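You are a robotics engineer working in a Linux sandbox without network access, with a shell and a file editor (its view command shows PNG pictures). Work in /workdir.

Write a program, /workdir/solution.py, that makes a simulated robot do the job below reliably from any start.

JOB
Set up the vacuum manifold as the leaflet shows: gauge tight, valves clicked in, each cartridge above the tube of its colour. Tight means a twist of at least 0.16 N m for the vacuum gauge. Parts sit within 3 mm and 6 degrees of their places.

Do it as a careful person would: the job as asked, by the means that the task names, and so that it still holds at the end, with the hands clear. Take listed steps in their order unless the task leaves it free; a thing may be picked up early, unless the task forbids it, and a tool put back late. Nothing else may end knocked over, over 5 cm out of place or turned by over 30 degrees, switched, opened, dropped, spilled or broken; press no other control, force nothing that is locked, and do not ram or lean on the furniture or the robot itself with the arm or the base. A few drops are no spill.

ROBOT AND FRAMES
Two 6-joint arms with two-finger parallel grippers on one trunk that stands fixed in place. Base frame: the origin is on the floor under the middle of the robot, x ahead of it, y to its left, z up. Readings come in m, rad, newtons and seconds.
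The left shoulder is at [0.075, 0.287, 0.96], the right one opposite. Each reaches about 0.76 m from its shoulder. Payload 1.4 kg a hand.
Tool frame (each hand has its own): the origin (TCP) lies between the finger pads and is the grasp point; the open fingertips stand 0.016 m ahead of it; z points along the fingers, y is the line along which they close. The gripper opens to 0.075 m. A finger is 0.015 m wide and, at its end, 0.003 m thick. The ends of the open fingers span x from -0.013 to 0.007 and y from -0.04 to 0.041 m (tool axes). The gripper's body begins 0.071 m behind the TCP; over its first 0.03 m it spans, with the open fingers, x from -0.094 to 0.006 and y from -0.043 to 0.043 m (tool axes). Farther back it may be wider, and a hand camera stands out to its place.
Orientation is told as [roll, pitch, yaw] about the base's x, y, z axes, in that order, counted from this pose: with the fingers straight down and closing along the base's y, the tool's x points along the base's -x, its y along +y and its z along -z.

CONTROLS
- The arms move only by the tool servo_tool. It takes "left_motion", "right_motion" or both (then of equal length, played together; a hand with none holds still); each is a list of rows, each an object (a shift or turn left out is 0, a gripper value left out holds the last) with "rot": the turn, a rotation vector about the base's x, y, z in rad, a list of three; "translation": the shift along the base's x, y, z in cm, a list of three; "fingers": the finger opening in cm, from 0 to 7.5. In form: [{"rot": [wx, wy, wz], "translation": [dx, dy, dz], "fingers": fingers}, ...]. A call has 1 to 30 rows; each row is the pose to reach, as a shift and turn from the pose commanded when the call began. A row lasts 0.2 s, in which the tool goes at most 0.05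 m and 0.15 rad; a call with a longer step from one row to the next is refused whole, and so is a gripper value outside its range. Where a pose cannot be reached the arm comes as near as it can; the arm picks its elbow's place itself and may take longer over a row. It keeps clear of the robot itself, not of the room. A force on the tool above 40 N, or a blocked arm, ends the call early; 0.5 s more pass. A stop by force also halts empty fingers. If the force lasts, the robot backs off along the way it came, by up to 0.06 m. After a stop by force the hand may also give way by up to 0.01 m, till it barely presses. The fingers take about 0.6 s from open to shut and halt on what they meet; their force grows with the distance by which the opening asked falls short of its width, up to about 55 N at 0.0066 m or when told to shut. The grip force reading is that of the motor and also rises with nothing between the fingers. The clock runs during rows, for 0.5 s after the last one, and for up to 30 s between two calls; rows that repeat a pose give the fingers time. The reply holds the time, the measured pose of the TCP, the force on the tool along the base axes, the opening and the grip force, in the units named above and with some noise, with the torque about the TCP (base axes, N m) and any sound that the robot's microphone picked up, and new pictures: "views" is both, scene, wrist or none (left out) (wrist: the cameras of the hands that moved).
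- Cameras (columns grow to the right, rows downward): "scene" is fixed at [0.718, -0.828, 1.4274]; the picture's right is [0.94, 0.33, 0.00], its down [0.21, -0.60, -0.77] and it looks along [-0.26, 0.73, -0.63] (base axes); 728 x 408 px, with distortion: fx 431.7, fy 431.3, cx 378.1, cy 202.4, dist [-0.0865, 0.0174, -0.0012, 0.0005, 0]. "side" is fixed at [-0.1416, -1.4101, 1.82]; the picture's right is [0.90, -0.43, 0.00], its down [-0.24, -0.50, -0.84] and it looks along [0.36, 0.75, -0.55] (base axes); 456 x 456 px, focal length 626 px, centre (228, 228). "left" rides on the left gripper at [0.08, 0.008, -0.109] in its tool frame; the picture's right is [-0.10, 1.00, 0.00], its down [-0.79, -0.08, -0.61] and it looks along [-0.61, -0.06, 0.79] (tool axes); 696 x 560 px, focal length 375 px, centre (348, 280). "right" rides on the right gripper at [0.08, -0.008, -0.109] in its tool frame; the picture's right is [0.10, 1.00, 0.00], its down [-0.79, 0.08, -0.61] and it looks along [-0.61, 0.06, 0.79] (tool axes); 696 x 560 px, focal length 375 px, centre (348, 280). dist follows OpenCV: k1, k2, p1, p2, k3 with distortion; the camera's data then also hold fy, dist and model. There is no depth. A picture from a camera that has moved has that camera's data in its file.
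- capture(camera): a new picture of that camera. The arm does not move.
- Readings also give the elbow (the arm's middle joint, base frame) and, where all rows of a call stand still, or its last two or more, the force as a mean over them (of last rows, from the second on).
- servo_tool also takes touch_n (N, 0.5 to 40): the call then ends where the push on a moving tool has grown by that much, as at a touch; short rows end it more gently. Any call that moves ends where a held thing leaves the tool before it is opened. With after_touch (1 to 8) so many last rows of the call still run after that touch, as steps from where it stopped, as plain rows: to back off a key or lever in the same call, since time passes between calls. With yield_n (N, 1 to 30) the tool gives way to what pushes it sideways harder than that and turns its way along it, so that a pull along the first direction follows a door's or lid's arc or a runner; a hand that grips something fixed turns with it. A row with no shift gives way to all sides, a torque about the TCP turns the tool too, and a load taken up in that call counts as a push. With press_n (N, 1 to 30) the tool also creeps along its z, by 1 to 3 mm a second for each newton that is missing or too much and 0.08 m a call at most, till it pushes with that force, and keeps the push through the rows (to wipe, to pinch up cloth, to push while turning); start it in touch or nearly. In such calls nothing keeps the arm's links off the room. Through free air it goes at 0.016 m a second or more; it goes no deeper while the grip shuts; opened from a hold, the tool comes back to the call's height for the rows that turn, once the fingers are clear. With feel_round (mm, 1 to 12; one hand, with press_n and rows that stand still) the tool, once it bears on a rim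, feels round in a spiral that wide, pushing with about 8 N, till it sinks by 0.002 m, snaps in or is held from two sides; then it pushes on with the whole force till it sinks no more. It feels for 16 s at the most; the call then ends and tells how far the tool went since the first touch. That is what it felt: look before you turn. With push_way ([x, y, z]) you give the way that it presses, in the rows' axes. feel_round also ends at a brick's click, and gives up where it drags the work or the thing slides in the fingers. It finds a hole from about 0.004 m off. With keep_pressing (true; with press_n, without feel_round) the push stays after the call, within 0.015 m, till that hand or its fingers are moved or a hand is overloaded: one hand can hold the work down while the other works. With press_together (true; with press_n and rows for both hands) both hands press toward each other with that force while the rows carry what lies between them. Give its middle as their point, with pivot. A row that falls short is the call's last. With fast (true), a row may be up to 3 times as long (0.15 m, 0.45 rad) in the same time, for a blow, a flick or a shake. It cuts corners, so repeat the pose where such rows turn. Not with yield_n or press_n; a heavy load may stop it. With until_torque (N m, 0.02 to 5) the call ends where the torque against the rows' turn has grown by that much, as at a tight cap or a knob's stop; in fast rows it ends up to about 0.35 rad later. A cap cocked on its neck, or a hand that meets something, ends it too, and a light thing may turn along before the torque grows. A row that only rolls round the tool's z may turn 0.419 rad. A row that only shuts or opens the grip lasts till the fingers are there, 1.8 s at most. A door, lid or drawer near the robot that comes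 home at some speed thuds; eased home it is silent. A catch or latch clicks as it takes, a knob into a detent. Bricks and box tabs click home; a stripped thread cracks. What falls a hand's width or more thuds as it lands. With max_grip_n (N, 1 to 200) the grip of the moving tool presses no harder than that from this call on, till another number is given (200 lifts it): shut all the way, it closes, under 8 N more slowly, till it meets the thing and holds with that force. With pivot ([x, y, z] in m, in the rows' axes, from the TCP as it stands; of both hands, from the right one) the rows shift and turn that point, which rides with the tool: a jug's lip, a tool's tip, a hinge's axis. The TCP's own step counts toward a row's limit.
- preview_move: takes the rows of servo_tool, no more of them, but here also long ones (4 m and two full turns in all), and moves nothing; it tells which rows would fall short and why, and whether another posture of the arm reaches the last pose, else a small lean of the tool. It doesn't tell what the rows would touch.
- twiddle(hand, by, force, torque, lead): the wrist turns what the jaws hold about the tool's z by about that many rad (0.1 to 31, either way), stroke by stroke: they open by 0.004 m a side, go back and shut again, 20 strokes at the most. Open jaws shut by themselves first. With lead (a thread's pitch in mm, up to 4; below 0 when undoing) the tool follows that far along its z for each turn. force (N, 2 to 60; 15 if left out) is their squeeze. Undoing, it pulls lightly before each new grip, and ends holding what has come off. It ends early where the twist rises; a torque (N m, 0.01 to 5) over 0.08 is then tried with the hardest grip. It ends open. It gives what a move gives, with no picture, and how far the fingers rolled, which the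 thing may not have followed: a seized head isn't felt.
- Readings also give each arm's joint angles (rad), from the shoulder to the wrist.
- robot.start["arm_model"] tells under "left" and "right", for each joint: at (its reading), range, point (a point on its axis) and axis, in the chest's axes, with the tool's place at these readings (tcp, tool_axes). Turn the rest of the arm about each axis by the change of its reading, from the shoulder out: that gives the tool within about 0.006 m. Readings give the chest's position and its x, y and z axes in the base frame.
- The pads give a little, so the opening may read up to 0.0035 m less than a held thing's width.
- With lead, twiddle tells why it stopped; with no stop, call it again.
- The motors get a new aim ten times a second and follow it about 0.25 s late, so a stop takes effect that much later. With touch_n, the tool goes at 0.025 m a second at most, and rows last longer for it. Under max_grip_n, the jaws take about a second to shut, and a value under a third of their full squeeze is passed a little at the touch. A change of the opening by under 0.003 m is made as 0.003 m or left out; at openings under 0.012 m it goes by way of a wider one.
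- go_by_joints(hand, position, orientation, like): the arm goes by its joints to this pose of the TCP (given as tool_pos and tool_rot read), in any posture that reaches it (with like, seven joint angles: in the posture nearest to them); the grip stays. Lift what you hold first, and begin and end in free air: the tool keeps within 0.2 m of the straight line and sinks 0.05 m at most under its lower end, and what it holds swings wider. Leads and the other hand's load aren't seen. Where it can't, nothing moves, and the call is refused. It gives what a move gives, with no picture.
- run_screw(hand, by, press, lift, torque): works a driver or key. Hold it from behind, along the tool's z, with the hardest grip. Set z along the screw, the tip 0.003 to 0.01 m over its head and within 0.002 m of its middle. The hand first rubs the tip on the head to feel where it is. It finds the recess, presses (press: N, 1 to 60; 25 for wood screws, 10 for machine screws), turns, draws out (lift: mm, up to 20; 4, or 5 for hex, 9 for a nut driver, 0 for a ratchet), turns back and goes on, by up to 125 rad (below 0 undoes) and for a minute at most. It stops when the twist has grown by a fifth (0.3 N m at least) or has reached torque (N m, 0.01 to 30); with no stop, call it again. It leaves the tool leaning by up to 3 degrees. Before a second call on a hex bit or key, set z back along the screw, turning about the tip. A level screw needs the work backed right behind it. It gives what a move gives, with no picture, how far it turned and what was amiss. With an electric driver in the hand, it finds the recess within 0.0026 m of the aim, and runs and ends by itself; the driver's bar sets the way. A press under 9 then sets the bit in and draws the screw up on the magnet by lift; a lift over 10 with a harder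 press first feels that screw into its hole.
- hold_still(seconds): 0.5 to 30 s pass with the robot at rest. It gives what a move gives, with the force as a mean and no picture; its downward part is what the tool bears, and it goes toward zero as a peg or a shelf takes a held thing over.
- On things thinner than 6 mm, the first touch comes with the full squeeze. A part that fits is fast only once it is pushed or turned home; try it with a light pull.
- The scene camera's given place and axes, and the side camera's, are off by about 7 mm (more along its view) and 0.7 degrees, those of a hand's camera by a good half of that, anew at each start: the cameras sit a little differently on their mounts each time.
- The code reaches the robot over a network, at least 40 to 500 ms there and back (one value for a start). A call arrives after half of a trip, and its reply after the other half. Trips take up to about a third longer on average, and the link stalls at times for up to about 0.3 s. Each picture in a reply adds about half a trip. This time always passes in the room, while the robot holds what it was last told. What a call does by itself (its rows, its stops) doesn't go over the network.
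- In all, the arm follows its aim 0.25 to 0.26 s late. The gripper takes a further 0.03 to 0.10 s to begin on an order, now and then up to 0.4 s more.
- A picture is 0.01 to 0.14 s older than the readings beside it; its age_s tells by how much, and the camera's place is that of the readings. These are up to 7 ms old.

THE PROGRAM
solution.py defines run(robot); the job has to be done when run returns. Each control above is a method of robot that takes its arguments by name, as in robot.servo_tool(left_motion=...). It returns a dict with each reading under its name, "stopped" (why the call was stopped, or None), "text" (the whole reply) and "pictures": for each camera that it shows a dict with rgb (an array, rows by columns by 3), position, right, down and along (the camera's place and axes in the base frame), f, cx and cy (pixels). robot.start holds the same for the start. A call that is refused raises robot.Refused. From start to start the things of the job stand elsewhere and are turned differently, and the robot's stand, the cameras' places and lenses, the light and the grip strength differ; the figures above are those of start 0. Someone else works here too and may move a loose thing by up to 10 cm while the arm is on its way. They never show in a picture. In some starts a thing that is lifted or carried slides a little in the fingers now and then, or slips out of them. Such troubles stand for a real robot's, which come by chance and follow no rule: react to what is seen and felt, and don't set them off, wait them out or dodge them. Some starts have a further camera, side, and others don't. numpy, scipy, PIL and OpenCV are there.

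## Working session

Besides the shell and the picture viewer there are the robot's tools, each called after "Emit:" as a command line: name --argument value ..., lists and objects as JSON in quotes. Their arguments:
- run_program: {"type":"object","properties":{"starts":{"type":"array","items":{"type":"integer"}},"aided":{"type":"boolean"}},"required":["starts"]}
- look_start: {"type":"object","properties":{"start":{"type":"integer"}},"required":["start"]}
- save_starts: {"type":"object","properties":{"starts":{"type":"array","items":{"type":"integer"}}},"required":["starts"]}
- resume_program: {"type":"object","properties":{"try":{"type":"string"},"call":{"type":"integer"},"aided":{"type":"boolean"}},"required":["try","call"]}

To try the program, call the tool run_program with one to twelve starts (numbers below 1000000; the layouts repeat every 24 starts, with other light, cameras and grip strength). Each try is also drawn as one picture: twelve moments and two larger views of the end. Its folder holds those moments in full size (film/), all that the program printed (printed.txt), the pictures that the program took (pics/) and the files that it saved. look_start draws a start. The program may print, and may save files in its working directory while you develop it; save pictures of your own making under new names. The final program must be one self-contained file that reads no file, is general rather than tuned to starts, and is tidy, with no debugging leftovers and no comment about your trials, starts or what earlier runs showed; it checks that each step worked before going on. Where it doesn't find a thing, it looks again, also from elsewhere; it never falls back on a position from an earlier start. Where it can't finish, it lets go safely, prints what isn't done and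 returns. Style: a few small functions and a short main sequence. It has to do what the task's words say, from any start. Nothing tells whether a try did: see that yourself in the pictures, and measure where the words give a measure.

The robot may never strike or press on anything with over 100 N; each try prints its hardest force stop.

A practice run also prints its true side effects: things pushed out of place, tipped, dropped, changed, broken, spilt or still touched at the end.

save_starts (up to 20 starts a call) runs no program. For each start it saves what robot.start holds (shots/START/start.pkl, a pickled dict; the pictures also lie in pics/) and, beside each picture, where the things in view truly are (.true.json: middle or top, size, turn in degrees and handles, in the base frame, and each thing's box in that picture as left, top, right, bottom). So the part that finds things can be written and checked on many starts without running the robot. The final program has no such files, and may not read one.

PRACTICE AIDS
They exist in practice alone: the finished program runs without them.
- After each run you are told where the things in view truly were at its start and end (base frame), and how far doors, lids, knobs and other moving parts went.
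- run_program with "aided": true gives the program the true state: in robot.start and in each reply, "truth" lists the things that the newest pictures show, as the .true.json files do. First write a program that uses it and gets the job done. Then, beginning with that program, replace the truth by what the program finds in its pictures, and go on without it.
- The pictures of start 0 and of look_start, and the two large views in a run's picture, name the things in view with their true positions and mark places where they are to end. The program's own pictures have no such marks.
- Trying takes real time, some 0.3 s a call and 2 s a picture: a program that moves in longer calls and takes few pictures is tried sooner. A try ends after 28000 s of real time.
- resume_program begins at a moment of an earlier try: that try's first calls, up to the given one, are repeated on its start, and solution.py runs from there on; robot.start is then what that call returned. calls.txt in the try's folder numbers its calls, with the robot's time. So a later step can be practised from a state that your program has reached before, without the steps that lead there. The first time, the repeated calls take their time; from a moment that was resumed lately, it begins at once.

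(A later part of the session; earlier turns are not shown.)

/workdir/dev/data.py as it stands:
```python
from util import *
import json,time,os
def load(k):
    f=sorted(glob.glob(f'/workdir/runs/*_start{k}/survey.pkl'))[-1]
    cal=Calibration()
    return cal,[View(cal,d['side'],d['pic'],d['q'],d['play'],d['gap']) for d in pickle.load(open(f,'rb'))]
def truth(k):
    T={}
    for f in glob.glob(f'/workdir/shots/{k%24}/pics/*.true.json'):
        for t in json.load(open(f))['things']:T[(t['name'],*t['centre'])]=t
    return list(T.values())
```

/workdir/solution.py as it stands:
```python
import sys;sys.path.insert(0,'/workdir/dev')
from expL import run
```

```bash
cd /workdir; for a in "12 578 590" "12 745 756" "12 920 935" "12 980 990" "11 715 725" "14 406 416" "0 793 800" "0 905 920"; do set -- $a; echo "== $1"; cut -c1-200 runs/036_start$1/log.txt | sed 's/^\[\([0-9]*\) \([0-9]*s\) [0-9]*s [0-9]*s\]/\1/' | awk -v a=$2 -v b=$3 '$1>=a && $1<=b' | grep -v -e CHECK -e "in hand" | cut -c1-90; done; cat dev/grips.py; cd dev; python3 grips.py 036
```

```text
== 12
579 spot 1 61 [-0.539 0.298 0.008] [0 0 0.071]
581   settle [-3.8 0.9 7.8]
582   settle [-3.4 1.2 7.6]
583   settle [-2.9 1.2 7.2]
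584 TROUBLE Trouble something holds the right arm back @ settle<approach<grasp<take<fetch<
584 plan valve right 6.3 [0 0 21] 1.15 4.58
586 spot 1 63 [-0.362 0.113 0.006] [0 0 -0.044]
588   settle [0.1 -0.8 1.1]
589 grip 13.1 [0.262 -0.231 0.702]
== 12
746 spot 1 61 [0.001 -0.51 0.01] [-0 0 -0.034]
748   settle [-4.9 1 8.2]
749   settle [-5.6 1 7.5]
750   settle [-8.6 0.6 5.3]
751 TROUBLE Trouble something holds the right arm back @ settle<approach<grasp<take<fetch<
751 plan valve right 6.79 [0 0 21] 1.65 5.05
753 spot 1 63 [0.946 0.634 0.009] [0 -0 0.074]
755   settle [-0.2 1.2 3]
756   settle [-0.2 1.4 2.6]
== 12
920   settle [0.3 3.3 -0.4]
921 grip 24 [1.1 2.9 -1.8]
924 TROUBLE Trouble the grip on the valve failed @ grasp<take<fetch<mount<assemble<persist
924 plan valve right 12.39 [0 0 21] 0.62 8.5
926 spot 1 33 [2.8 -1.4 -0] [0 0.001 0.817]
928   settle [3.8 -11.6 17.1]
929   settle [3.7 -11 16.8]
930   settle [3.3 -10.3 16.1]
931 TROUBLE Trouble something holds the right arm back @ settle<approach<grasp<take<fetch<
931 plan valve right 7.97 [0 0 21] 1.65 6.21
933 spot 1 61 [-0.3 1.2 -0] [-0 -0 0.993]
935   settle [0.296 0.518 0.474]
== 12
981 spot 0.7 138 [3 1.7 -0] [-0.003 0 -0.42]
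983   settle [0.6 -1 0.5]
984 grip 18.9 [17.7 5 6.6]
987 TROUBLE Trouble the grip on the red cartridge failed @ grasp<take<relocate<fetch<mount
987 plan red cartridge right 8.71 [0 0 58] 4.44 4.2
989 spot 0.11 222 [0.7 3.2 0] [-0 0 -3.5]
989 TROUBLE Astray the red cartridge isn't where it was @ spot<approach<grasp<take<relocat
== 11
716 spot 0.86 169 [2 -2 -0] [0.001 -0 0.263]
718   settle [0.8 -5.1 4.9]
719   settle [1.2 -4.5 4.5]
720   settle [1.2 -4.1 4.6]
721 TROUBLE Trouble something holds the right arm back @ settle<approach<grasp<take<fetch<
721 plan blue cartridge right 4.05 [0 0 26] 0.62 3.15
723 spot 0.78 162 [-4.1 1.3 0] [0 -0 -0.164]
725   settle [-0.7 -1.8 1.2]
== 14
406 seated gauge True 0.75 157 [-1.6 -0.3 0.4] [-0.127 -0.475 0]
406 plan valve right 5.42 [0 0 21] 1.15 3.7
408 spot 1 60 [-1.2 -0.1 0] [-0 0 -0.028]
410   settle [14.7 1.2 14.2]
411   settle [13.6 1.7 13.6]
412   settle [13.5 0.9 12.9]
413 TROUBLE Trouble something holds the right arm back @ settle<approach<grasp<take<fetch<
413 plan valve right 1.4 [0 0 24] 0.33 0.36
415 spot 1 43 [-1.3 1 0] [-0 -0 -0.398]
== 0
794 spot 0.67 180 [2 1.8 -0] [-0 0 -0.768]
796   settle [3.7 4.3 5.2]
797   settle [3.4 3.6 2.9]
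798   settle [6.4 1.3 3.4]
799 TROUBLE Trouble something holds the right arm back @ settle<approach<grasp<take<fetch<
799 plan blue cartridge right 9.44 [0 0 58] 2.36 6.89
== 0
906 spot 0.76 139 [3.5 -0.3 -0] [-0.003 0.001 -0.123]
908   settle [-1.4 7.8 19.8]
909   settle [-0.8 7.6 19.7]
910   settle [-1.7 7.3 19.4]
911 TROUBLE Trouble something holds the right arm back @ settle<approach<grasp<take<fetch<
911 plan blue cartridge right 6.08 [0 0 26] 1.15 4.72
913 spot 0.76 170 [-9.2 -3.1 0] [0.002 -0 -0.761]
915   settle [-1.9 5.7 17.6]
916   settle [7.5 -0.4 -1.1]
917   settle [7.5 0.3 -0.8]
918 TROUBLE Trouble something holds the right arm back @ settle<approach<grasp<take<fetch<
918 push back 89.15 93.38 [-91.3 -1.3]
918 plan tank right 0.76 [-100 -47.5 50] 0.57 0.19
920 spot 0.42 223 [-5.8 -2.6 -0] [0.017 -0.01 0.224]
from data import *
import re
for r in sorted(glob.glob('/workdir/runs/%s_*'%sys.argv[1])):
    L=open(r+'/log.txt').read().split('\n');out=[]
    for i,l in enumerate(L):
        if (m:=re.match(r'\[(\d+) [^]]*\] spot',l)):
            n=int(m[1]);plan=L[i-1].split('] ',1)[1]
            if not('valve' in plan or 'cartridge' in plan) or 'plan' not in plan:continue
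            nxt=next(x for x in L[i+1:] if 'settle [' not in x).split('] ',1)[1]
            st=[x.split('settle ')[1] for x in itertools.takewhile(lambda x:'settle [' in x,L[i+1:])]
            b,arm,views,things,tr=undump(r+'/fit%04d.pkl'%n);p=things[0]
            if p.pose[2,2]>.9:continue
            y=arm.pose[:3,1];a=p.pose[:3,2];yaw=np.degrees(np.arcsin(abs(unit(y[:2])@unit(a[:2]))));roll=np.degrees(np.arcsin(abs(y[2])))
            ok=nxt.startswith('grip') and abs(float(nxt.split()[1])-14)<4
            print(r[-2:].strip('t'),n,p.shape.name[-9:][:3],'yaw %d roll %d open %d'%(round(yaw),round(roll),arm.gap/MM),'OK' if ok else 'BAD',nxt[:38],'' if ok else st[-1:],'' if ok else plan[-28:])
0 336 val yaw 15 roll 0 open 33 OK grip 12.3 [0.516 -0.85 0.803]  
0 380 val yaw 15 roll 24 open 27 BAD TROUBLE Astray the valve isn't where i [] left 6.85 [0 0 21] 0.86 5.46
0 430 val yaw 0 roll 0 open 29 OK grip 13.2 [0 1.7 1.3]  
0 445 val yaw 0 roll 0 open 27 OK grip 13.2 [-0.271 -0.831 -0.112]  
0 483 val yaw 1 roll 0 open 27 OK grip 13.2 [-0.358 -0.148 0.091]  
0 496 val yaw 0 roll 8 open 27 OK grip 13 [-0.338 -0.184 -0.008]  
0 534 val yaw 75 roll 8 open 51 BAD grip 30.8 [-0.6 0.2 1.3] ['[0.313 0.309 0.573]'] t 9.31 [0 -5 15.5] 7.15 1.67
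0 549 val yaw 0 roll 0 open 27 BAD TROUBLE Astray the valve isn't where i [] right 4.4 [0 0 21] 1.15 1.15
0 593 val yaw 15 roll 0 open 33 OK grip 13 [-0.2 1.2 -0.3]  
0 630 val yaw 90 roll 0 open 37 BAD grip 30.4 [0.4 1.8 1.1] ['[-0.179 0.732 -0.61]']  10.73 [0 -5 15.5] 7.65 2.51
0 645 val yaw 15 roll 0 open 34 OK grip 13 [0.6 1.9 0.3]  
0 698 car yaw 15 roll 9 open 33 OK grip 14.3 [0.6 2.3 -0.8]  
0 727 car yaw 1 roll 0 open 28 OK grip 13.9 [0.4 1.5 0]  
0 741 car yaw 15 roll 8 open 33 OK grip 14.3 [1 0.6 0.5]  
0 766 car yaw 0 roll 0 open 28 OK grip 14.1 [0 1.2 -0.3]  
0 794 car yaw 15 roll 17 open 27 BAD TROUBLE Trouble something holds the ri ['[6.4 1.3 3.4]'] e right 8.88 [0 0 58] 2.65 6
0 801 car yaw 15 roll 24 open 33 BAD TROUBLE Astray the blue cartridge isn' [] ight 9.44 [0 0 58] 2.36 6.89
0 853 car yaw 14 roll 16 open 26 BAD TROUBLE NoWay the right arm can't reac [] ght 10.02 [0 0 58] 2.65 5.15
0 856 car yaw 15 roll 19 open 26 BAD TROUBLE Astray the blue cartridge isn' [] ight 6.03 [0 0 40] 1.65 4.14
0 904 car yaw 16 roll 8 open 31 BAD TROUBLE NoWay the right arm can't reac [] ight 10.03 [0 0 40] 1.5 5.38
0 906 car yaw 15 roll 8 open 26 BAD TROUBLE Trouble something holds the ri ['[-1.7 7.3 19.4]'] e right 6.96 [0 0 26] 1 4.35
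0 913 car yaw 14 roll 17 open 26 BAD TROUBLE Trouble something holds the ri ['[7.5 0.3 -0.8]'] ight 6.08 [0 0 26] 1.15 4.72
11 332 val yaw 0 roll 0 open 21 OK grip 12.9 [-1.3 0.4 -1.1]  
11 375 val yaw 1 roll 8 open 21 OK grip 13.2 [-0.321 0.408 -0.489]  
11 418 val yaw 14 roll 8 open 33 OK grip 12.3 [-0.993 -0.589 -0.15]  
11 456 val yaw 45 roll 8 open 53 BAD grip 0 [4.2 -6.8 4.9] ['[-0.172 0.307 0.707]'] ight 9.27 [0 0 21] 0.62 7.52
11 465 val yaw 45 roll 8 open 53 BAD grip 0 [1.1 -4.5 2.2] ['[0.6 -2.6 1.2]'] ight 11.6 [0 0 21] 0.62 7.85
11 475 val yaw 0 roll 8 open 26 BAD TROUBLE Astray the valve isn't where i [] e right 9.75 [0 0 21] 0.62 4
11 530 val yaw 16 roll 1 open 33 OK grip 12.9 [0.207 -0.795 0.523]  
11 570 val yaw 1 roll 8 open 27 OK grip 12.9 [-0.205 -0.088 -0.372]  
11 585 val yaw 0 roll 0 open 26 OK grip 13.2 [-0 -0.5 -1.4]  
11 625 car yaw 1 roll 1 open 21 OK grip 13.4 [0.2 -1.4 0.3]  
11 651 car yaw 0 roll 8 open 27 OK grip 13.4 [0.012 -0.262 -0.065]  
11 666 car yaw 0 roll 0 open 27 OK grip 14 [0.09 -0.825 0.388]  
11 690 car yaw 1 roll 9 open 28 OK grip 14.3 [1.6 -0.6 2]  
11 716 car yaw 15 roll 17 open 34 BAD TROUBLE Trouble something holds the ri ['[1.2 -4.1 4.6]'] right 3.86 [0 0 26] 0.86 2.8
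11 723 car yaw 15 roll 16 open 34 OK grip 13.7 [2.7 1.3 1.9]  
11 753 car yaw 0 roll 0 open 27 OK grip 14 [0.724 0.385 0.12]  
12 538 val yaw 0 roll 0 open 27 OK grip 13 [0 -0.7 1]  
12 579 val yaw 30 roll 15 open 35 BAD TROUBLE Trouble something holds the ri ['[-2.9 1.2 7.2]'] ght 10.56 [0 0 21] 1.15 8.64
12 586 val yaw 29 roll 1 open 41 OK grip 13.1 [0.262 -0.231 0.702]  
12 664 val yaw 1 roll 1 open 27 OK grip 13.4 [0.281 -0.58 0.228]  
12 746 val yaw 29 roll 16 open 34 BAD TROUBLE Trouble something holds the ri ['[-8.6 0.6 5.3]'] ght 13.92 [0 0 21] 1.15 8.85
12 753 val yaw 1 roll 16 open 20 OK grip 12.6 [0.5 1.7 1.7]  
12 768 val yaw 29 roll 8 open 41 OK grip 13.1 [-0.558 0.671 -0.193]  
12 808 val yaw 10 roll 19 open 1 BAD swept valve [0.025 0.025 -0.014] ['[-0.583 -0.129 -0.135]'] ght 0 [459.7 -175 757.1] 0 0
12 862 val yaw 24 roll 13 open 1 BAD swept valve [0.025 0.025 -0.014] ['[-0.445 0.144 0.405]'] ght 0 [460.4 -174 756.8] 0 0
12 916 val yaw 45 roll 8 open 53 BAD grip 24 [1.1 2.9 -1.8] ['[0.3 3.3 -0.4]'] ght 10.68 [0 0 21] 0.62 8.87
12 926 val yaw 45 roll 0 open 47 BAD TROUBLE Trouble something holds the ri ['[3.3 -10.3 16.1]'] ight 12.39 [0 0 21] 0.62 8.5
12 933 val yaw 15 roll 8 open 32 OK grip 13 [-0.621 0.343 0.354]  
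12 946 val yaw 0 roll 0 open 27 OK grip 13.1 [0.178 0.729 0.244]  
12 981 car yaw 45 roll 0 open 52 BAD grip 18.9 [17.7 5 6.6] ['[0.6 -1 0.5]'] ght 12.73 [0 0 58] 3.75 8.91
12 989 car yaw 0 roll 0 open 25 BAD TROUBLE Astray the red cartridge isn't [] right 8.71 [0 0 58] 4.44 4.2
12 1039 car yaw 15 roll 16 open 33 OK grip 17.6 [-0.1 1.1 1.3]  
12 1065 car yaw 0 roll 8 open 27 OK grip 14.1 [-0.441 -0.159 0.042]  
12 1091 car yaw 0 roll 0 open 27 OK grip 14.1 [-1.7 -0.8 -1.5]  
12 1106 car yaw 0 roll 0 open 28 OK grip 14.2 [0.278 -0.227 0.304]  
12 1129 car yaw 16 roll 0 open 34 OK grip 13.9 [-0.429 -0.018 -0.239]  
12 1151 car yaw 0 roll 8 open 27 OK grip 13.9 [0.401 0.263 -0.692]  
14 408 val yaw 1 roll 0 open 26 BAD TROUBLE Trouble something holds the ri ['[13.5 0.9 12.9]'] right 5.42 [0 0 21] 1.15 3.7
14 415 val yaw 0 roll 0 open 29 OK grip 13 [-0.943 0.052 -0.771]  
14 456 val yaw 0 roll 0 open 27 OK grip 13 [1.1 -0.9 0.1]  
14 500 val yaw 45 roll 8 open 52 BAD grip 23.8 [2.1 6.8 1.6] ['[-0.5 0.6 1.1]'] ht 11.97 [0 0 21] 0.62 10.06
14 508 val yaw 0 roll 1 open 25 BAD TROUBLE Trouble something holds the ri ['[12.1 -1.8 22.5]'] ight 6.93 [0 0 21] 0.86 5.22
14 515 val yaw 1 roll 0 open 25 BAD TROUBLE Trouble something holds the ri ['[14.8 -0.9 12.9]'] right 7.68 [0 0 21] 1.15 3.7
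14 522 val yaw 0 roll 0 open 25 BAD TROUBLE Trouble something holds the ri ['[1.7 -4.9 26]'] ight 8.95 [0 0 21] 0.86 5.24
14 529 val yaw 0 roll 1 open 25 BAD TROUBLE Trouble something holds the ri ['[15.1 -1.1 12.9]'] ight 9.68 [0 0 21] 1.15 3.69
14 536 val yaw 45 roll 0 open 46 BAD grip 23.8 [0.504 0.1 -0.329] ['[-0.086 0.742 -0.015]']  right 10 [0 0 21] 0.62 7.98
14 545 val yaw 0 roll 1 open 25 BAD TROUBLE Trouble something holds the ri ['[3.6 -3.8 25.2]'] ght 10.96 [0 0 21] 0.86 5.24
19 457 val yaw 15 roll 0 open 34 OK grip 12.4 [-0.974 -0.542 -0.4]  
19 485 val yaw 0 roll 0 open 27 OK grip 13.4 [-0.478 0.236 -0.555]  
19 524 val yaw 14 roll 16 open 33 OK grip 12.8 [-2.6 2.7 -1]  
19 564 val yaw 14 roll 16 open 33 BAD TROUBLE NoWay the right arm can't reac [] ight 4.78 [0 0 21] 0.86 3.42
19 566 val yaw 15 roll 16 open 33 OK grip 12.8 [-0.3 2.1 -1.2]  
19 582 val yaw 29 roll 8 open 41 OK grip 12 [0.7 1 -0]  
19 641 val yaw 0 roll 0 open 28 OK grip 12.4 [-0.4 -2.2 -0.1]  
19 682 val yaw 0 roll 8 open 27 OK grip 13.2 [0.2 1.9 -0.6]  
19 697 val yaw 14 roll 8 open 34 OK grip 13.2 [-0.033 0.811 -0.171]  
19 742 car yaw 0 roll 16 open 26 OK grip 13.6 [-0.864 0.297 0.162]  
19 769 car yaw 0 roll 0 open 27 OK grip 14 [-0.676 0.047 -0.84]  
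19 798 car yaw 15 roll 0 open 34 OK grip 13.8 [0.4 1.3 0.3]  
19 823 car yaw 1 roll 1 open 20 OK grip 14 [-0.1 1.1 -0.5]  
19 849 car yaw 1 roll 8 open 28 BAD TROUBLE Astray the purple cartridge is [] ight 3.55 [0 0 26] 1.65 0.66
19 899 car yaw 15 roll 16 open 34 OK grip 13.6 [-1.3 2 -1.5]  
3 401 val yaw 1 roll 0 open 22 OK grip 13 [-0.2 1.3 -0.1]  
3 447 val yaw 0 roll 0 open 27 OK grip 13 [-0.432 -0.797 0.031]  
3 489 val yaw 1 roll 0 open 28 OK grip 13.1 [1 -0.4 2.5]  
3 530 val yaw 44 roll 0 open 54 OK grip 12.4 [1.9 -1 2]  
3 568 val yaw 75 roll 0 open 51 BAD grip 31 [1.3 0.5 0.5] ['[1.2 0.7 0.3]'] ft 8.51 [0 5 15.5] 7.15 1.03
3 582 val yaw 1 roll 0 open 28 OK grip 13.1 [1.4 -1.6 0.8]  
3 620 car yaw 0 roll 0 open 27 OK grip 13.9 [0.621 0.744 0.615]  
3 635 car yaw 0 roll 0 open 27 OK grip 13.9 [0.513 0.13 0.897]  
3 658 car yaw 0 roll 8 open 27 OK grip 13.3 [0.4 0.7 1.7]  
3 683 car yaw 16 roll 17 open 27 BAD TROUBLE Astray the green cartridge isn [] ight 7.13 [0 0 40] 1.65 5.33
3 735 car yaw 45 roll 0 open 54 OK grip 12.1 [11.7 0.1 10.9]  
3 790 car yaw 15 roll 0 open 34 OK grip 13.9 [6.2 0.4 3.8]  
3 815 car yaw 0 roll 8 open 20 OK grip 13.3 [0.042 -0.571 0.088]  
3 843 car yaw 1 roll 0 open 27 OK grip 14.6 [-0.637 0.837 -0.871]  
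4 83 val yaw 1 roll 0 open 28 OK grip 13.1 [-0.406 0.253 -0.064]  
4 446 val yaw 46 roll 8 open 54 BAD grip 23.9 [0.8 -0.7 1.5] ['[1.5 0.2 2.2]'] ght 10.33 [0 0 21] 1.15 8.78
4 457 val yaw 0 roll 1 open 27 OK grip 13.3 [-0.2 0.1 -1.2]  
4 503 val yaw 30 roll 8 open 41 OK grip 12.2 [0.163 -0.384 0.648]  
4 543 val yaw 0 roll 0 open 26 OK grip 13.1 [-1.5 -0 -0.1]  
4 586 val yaw 15 roll 0 open 33 OK grip 13.3 [-0.698 0.199 0.16]  
4 626 val yaw 1 roll 0 open 28 OK grip 12.9 [1.8 0.6 2.9]  
4 641 val yaw 14 roll 8 open 33 OK grip 13.1 [0.147 0.556 0.877]  
4 683 car yaw 14 roll 8 open 33 OK grip 14.3 [1.3 0.6 1.8]  
4 710 car yaw 15 roll 1 open 34 OK grip 14.3 [0.375 -0.096 0.495]  
4 741 car yaw 15 roll 0 open 34 OK grip 14 [0.612 -0.488 0.332]  
4 769 car yaw 1 roll 0 open 27 OK grip 14 [-0.591 -0.34 0.062]  
4 794 car yaw 1 roll 8 open 28 OK grip 14.3 [1.1 -0.3 1.1]  
5 80 car yaw 0 roll 0 open 27 OK grip 13.9 [-0.762 -0.045 -0.247]  
5 93 val yaw 0 roll 0 open 28 OK grip 12.9 [-1.6 -1.3 -0.9]  
5 398 val yaw 1 roll 0 open 27 OK grip 13.5 [0.25 -0.455 0.232]  
5 437 val yaw 0 roll 0 open 27 OK grip 13.5 [0.155 0.038 0.054]  
5 474 val yaw 16 roll 32 open 31 OK grip 12.2 [0.4 -1.1 -0.2]  
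5 521 val yaw 15 roll 8 open 33 OK grip 13.2 [-0.449 0.205 0.288]  
5 565 val yaw 0 roll 0 open 20 OK grip 13.2 [-0.7 -0.7 -1.2]  
5 579 val yaw 0 roll 0 open 27 OK grip 13.2 [0.952 0.167 0.745]  
5 619 car yaw 0 roll 0 open 27 OK grip 13.9 [0.911 0.439 0.326]  
5 647 car yaw 0 roll 0 open 27 BAD grip 18.2 [0.214 -0.098 -0.076] ['[0.4 -1.2 0.3]'] ight 3.04 [0 0 58] 2.12 0.86
5 655 car yaw 0 roll 1 open 28 OK grip 17.8 [1.1 -0.7 -0.6]  
5 682 car yaw 0 roll 0 open 20 OK grip 13.9 [0.657 0.43 -0.392]  
5 696 car yaw 0 roll 0 open 27 OK grip 14.2 [1.3 -0.1 -0.2]  
5 720 car yaw 0 roll 16 open 27 OK grip 13.9 [0.2 0.3 1]  
5 772 car yaw 15 roll 16 open 34 OK grip 13.9 [1.6 0.1 1.1]  
6 324 val yaw 44 roll 7 open 54 BAD grip 24.5 [-1.5 -5.8 4.1] ['[0.1 -1.9 1.1]'] ht 12.81 [0 0 21] 1.15 11.26
6 335 val yaw 0 roll 0 open 27 OK grip 13.3 [-0.599 -0.236 -0.704]  
6 379 val yaw 31 roll 16 open 35 OK grip 12.9 [0.762 -0.68 0.323]  
6 419 val yaw 46 roll 0 open 54 BAD grip 0 [2.5 -4.8 3.3] ['[0.059 -0.233 0.409]'] ght 10.58 [0 0 21] 0.62 7.36
6 426 val yaw 44 roll 0 open 53 BAD grip 0 [-0.528 0.68 0.147] ['[-0.862 0.898 0.013]'] ght 11.72 [0 0 21] 0.62 6.51
6 435 val yaw 30 roll 0 open 41 BAD grip 0 [0.3 -0.9 1.7] ['[0.327 -0.553 -0.3]'] ght 10.68 [0 0 21] 0.62 3.46
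6 445 val yaw 29 roll 7 open 42 BAD TROUBLE Astray the valve isn't where i [] ight 7.49 [0 0 21] 0.86 6.16
6 493 val yaw 14 roll 8 open 34 OK grip 12.9 [0.5 2.2 1.4]  
6 532 val yaw 0 roll 0 open 26 OK grip 12.9 [1.2 0.6 2]  
6 545 val yaw 0 roll 0 open 26 OK grip 13.3 [-0.073 0.809 -0.845]  
6 581 val yaw 75 roll 0 open 50 BAD grip 30.9 [-0.064 0.953 -0.242] ['[0.047 0.893 -0.138]'] ht 11.8 [0 -5 15.5] 8.94 2.4
6 594 val yaw 0 roll 0 open 27 OK grip 13.3 [0.3 1.4 -0.9]  
6 676 car yaw 0 roll 24 open 27 OK grip 13.9 [-1.6 -1.5 -0.8]  
6 703 car yaw 1 roll 0 open 26 OK grip 13.9 [0.314 -0.318 0.929]  
6 731 car yaw 0 roll 0 open 27 OK grip 14.3 [0.3 -1.1 1]  
6 754 car yaw 15 roll 0 open 34 OK grip 14.3 [0.1 0.7 1.5]  
6 781 car yaw 0 roll 1 open 27 OK grip 13.9 [-0.3 2.2 -0.3]  
7 133 val yaw 1 roll 8 open 27 OK grip 12.9 [-1.1 -1.3 0.2]  
7 146 val yaw 0 roll 0 open 28 OK grip 13.4 [-1.3 0.1 -0.9]  
7 441 val yaw 0 roll 0 open 28 OK grip 13.4 [0.2 1.1 0.8]  
7 480 val yaw 0 roll 8 open 27 OK grip 13.3 [-0.415 -0.868 0.554]  
7 528 val yaw 30 roll 16 open 35 OK grip 13.1 [0.676 -0.576 0.856]  
7 571 val yaw 1 roll 0 open 27 OK grip 13.3 [-0.544 -0.767 0.892]  
7 597 val yaw 15 roll 8 open 34 OK grip 13.3 [0.4 0.9 1.1]  
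7 635 car yaw 0 roll 0 open 28 OK grip 13.8 [-1.3 0.9 0]  
7 661 car yaw 16 roll 1 open 33 OK grip 17.2 [0.17 0.439 0.051]  
7 678 car yaw 14 roll 8 open 34 OK grip 14.3 [-0.8 1.3 -0.8]  
7 705 car yaw 0 roll 0 open 28 BAD TROUBLE Astray the green cartridge isn [] ight 2.43 [0 0 26] 0.62 0.25
7 754 car yaw 0 roll 0 open 28 OK grip 13.3 [-0.1 1.7 -0.5]  
7 802 car yaw 1 roll 0 open 28 OK grip 14 [0.725 0.237 0.119]  
7 833 car yaw 0 roll 0 open 27 OK grip 14 [0.439 0.824 0.597]  
```

```bash
cd /workdir/dev; cat fake.py data.py ed.py build.py; ls *.pkl | tr '\n' ' '
```

```text
"""logic test without the simulator"""
from harness import *
import job,traceback
class Fake:
    def __init__(s,k):s.start=pickle.load(open(f'/workdir/shots/{k}/start.pkl','rb'))
S={}
def play_rows(a,aims,look=False,**o):
    S['t']+=.2*len(aims)+.7;S['p']+=look
    a.aim=np.array(aims[-1]);a.q=a.aim-a.bias
    if sys._getframe(2).f_code.co_name=="sinks" and sys._getframe(2).f_locals["push"]:a.q=inverse(a.side,shift(z=-.002)@forward(a.side,a.q))
    a.terms=error_terms(a.side,a.q,np.zeros(6));a.gap=a.opening if a.opening>0 else S.get('w',0) if not a.held else a.gap
    a.reply={a.side+'_wrist_torque':[0,0,.5*(a.opening==0)]};a.heard+='snap'*(sys._getframe(1).f_code.co_name=='press')
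Arm.play_rows=play_rows
Bench.look=lambda b,a:a.play_rows([a.aim],True)
def rf(b,a,v,things,*x,**k):
    for t in things+[a.held]*bool(a.held):t.match=.9
Bench.refit=rf
_w=core.way_in
def w(room,put,depth):
    r=_w(room,put,depth)
    if room.arm.held.shape is RACK:S['o'].append('T%d'%len(r))
    return r
core.way_in=w
def ts(b):
    for t in b.kit:
        if t.lost and t.centre[2]>TABLE:t.lost=False
core.take_stock=ts
_g=core.approach
def g(b,p,plan):
    S['w']=plan.hold.width;S['o'].append('%s%s%d'%(p.shape.name.split()[-1][:2],plan.room.arm.side[0].upper(),plan.cost))
    if p.mounted:S['o'][-1]+='F%d'%plan.room.arm.strength(plan.pick.tool,inv(plan.hold.grip)[:3,3])
    return _g(b,p,plan)
core.approach=g
def lg(*a,trouble=None,**k):
    if a[0]=='set down':S['o'].append('v')
    if a[0]=='swept':S['o'].append('SWEPT%s'%(a[2].round(3),))
    if a[0]=='stroke':S['o'].append('S%d/%d'%a[1:])
    if trouble:
        S['o'].append('\n   !!%s @%s\n'%(trouble,'<'.join(f.name for f in traceback.extract_tb(trouble.__traceback__)[:1:-1])));S['f']+=1
        if S['f']==1:dump((S['b'],0),f'fail{S["k"]}.pkl')
        if S['f']>3:raise KeyError
core.log=lg
core.keep=lambda *a:0
core.print=lambda *a:0
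_t=Bench.swing
def tr(b,arm,q):
    t=time.time()
    if not (r:=_t(b,arm,q)) and time.time()-t>.3:dump((b,arm,q),f'route{S["k"]}_{S["f"]}.pkl');S['o'].append('(noway%d)'%(time.time()-t))
    return r
Bench.swing=tr
if __name__=='__main__':
  for k in map(int,sys.argv[1:]):
    b=stocked(Fake(k),k);S.update(t=0,o=[],p=0,f=0,b=b,k=k);t0=time.time()
    try:
        for task in assemble,empty_hands,push_back,park:persist(b,task)
    except KeyError:pass
    print(k,*S['o'],'sim %d pics %d cpu %d'%(S['t'],S['p'],time.time()-t0),flush=True)
from util import *
import json,time,os
def load(k):
    f=sorted(glob.glob(f'/workdir/runs/*_start{k}/survey.pkl'))[-1]
    cal=Calibration()
    return cal,[View(cal,d['side'],d['pic'],d['q'],d['play'],d['gap']) for d in pickle.load(open(f,'rb'))]
def truth(k):
    T={}
    for f in glob.glob(f'/workdir/shots/{k%24}/pics/*.true.json'):
        for t in json.load(open(f))['things']:T[(t['name'],*t['centre'])]=t
    return list(T.values())
def sub(f,a,b,n=1):
    f=f if f[0]=='/' else '/workdir/src/'+f;s=open(f).read();assert s.count(a)>=1,(f,a);open(f,'w').write(s.replace(a,b) if n==0 else s.replace(a,b,n))
"""build.py: core.py only; build.py NAME: stub for dev/NAME.py; build.py final: solution.py"""
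import glob,sys,re
s=''.join(open(f).read() for f in sorted(glob.glob('/workdir/src/*.py')))
open('/workdir/dev/core.py','w').write(s)
if sys.argv[1:]==['final']:
    lines=[l for l in s.split('\n') if not re.match(r'\s*(log|keep)\(',l)]
    s='\n'.join(lines)
    s=re.sub(r'views := (\[bench\.look\(arm\)(, bench\.look\(other\))?\])',r'\1',s)
    compile(s,'s','exec');open('/workdir/solution.py','w').write(s)
elif sys.argv[1:]:open('/workdir/solution.py','w').write(f"import sys;sys.path.insert(0,'/workdir/dev')\nfrom {sys.argv[1]} import run\n")
ba005.pkl fail0.pkl fail1.pkl fail10.pkl fail11.pkl fail12.pkl fail13.pkl fail14.pkl fail15.pkl fail16.pkl fail17.pkl fail2.pkl fail20.pkl fail23.pkl fail3.pkl fail4.pkl fail5.pkl fail6.pkl fail7.pkl fit005.pkl m005.pkl route3_0.pkl route4_0.pkl route6_0.pkl selfc.pkl selfr.pkl w0.pkl w1.pkl w10.pkl w11.pkl w12.pkl w13.pkl w14.pkl w15.pkl w16.pkl w17.pkl w18.pkl w19.pkl w2.pkl w20.pkl w21.pkl w22.pkl w23.pkl w3.pkl w4.pkl w5.pkl w6.pkl w7.pkl w8.pkl w9.pkl x0.pkl x1.pkl x10.pkl x11.pkl x12.pkl x13.pkl x14.pkl x15.pkl x16.pkl x17.pkl x18.pkl x19.pkl x2.pkl x20.pkl x21.pkl x22.pkl x23.pkl x3.pkl x4.pkl x5.pkl x6.pkl x7.pkl x8.pkl x9.pkl 
```

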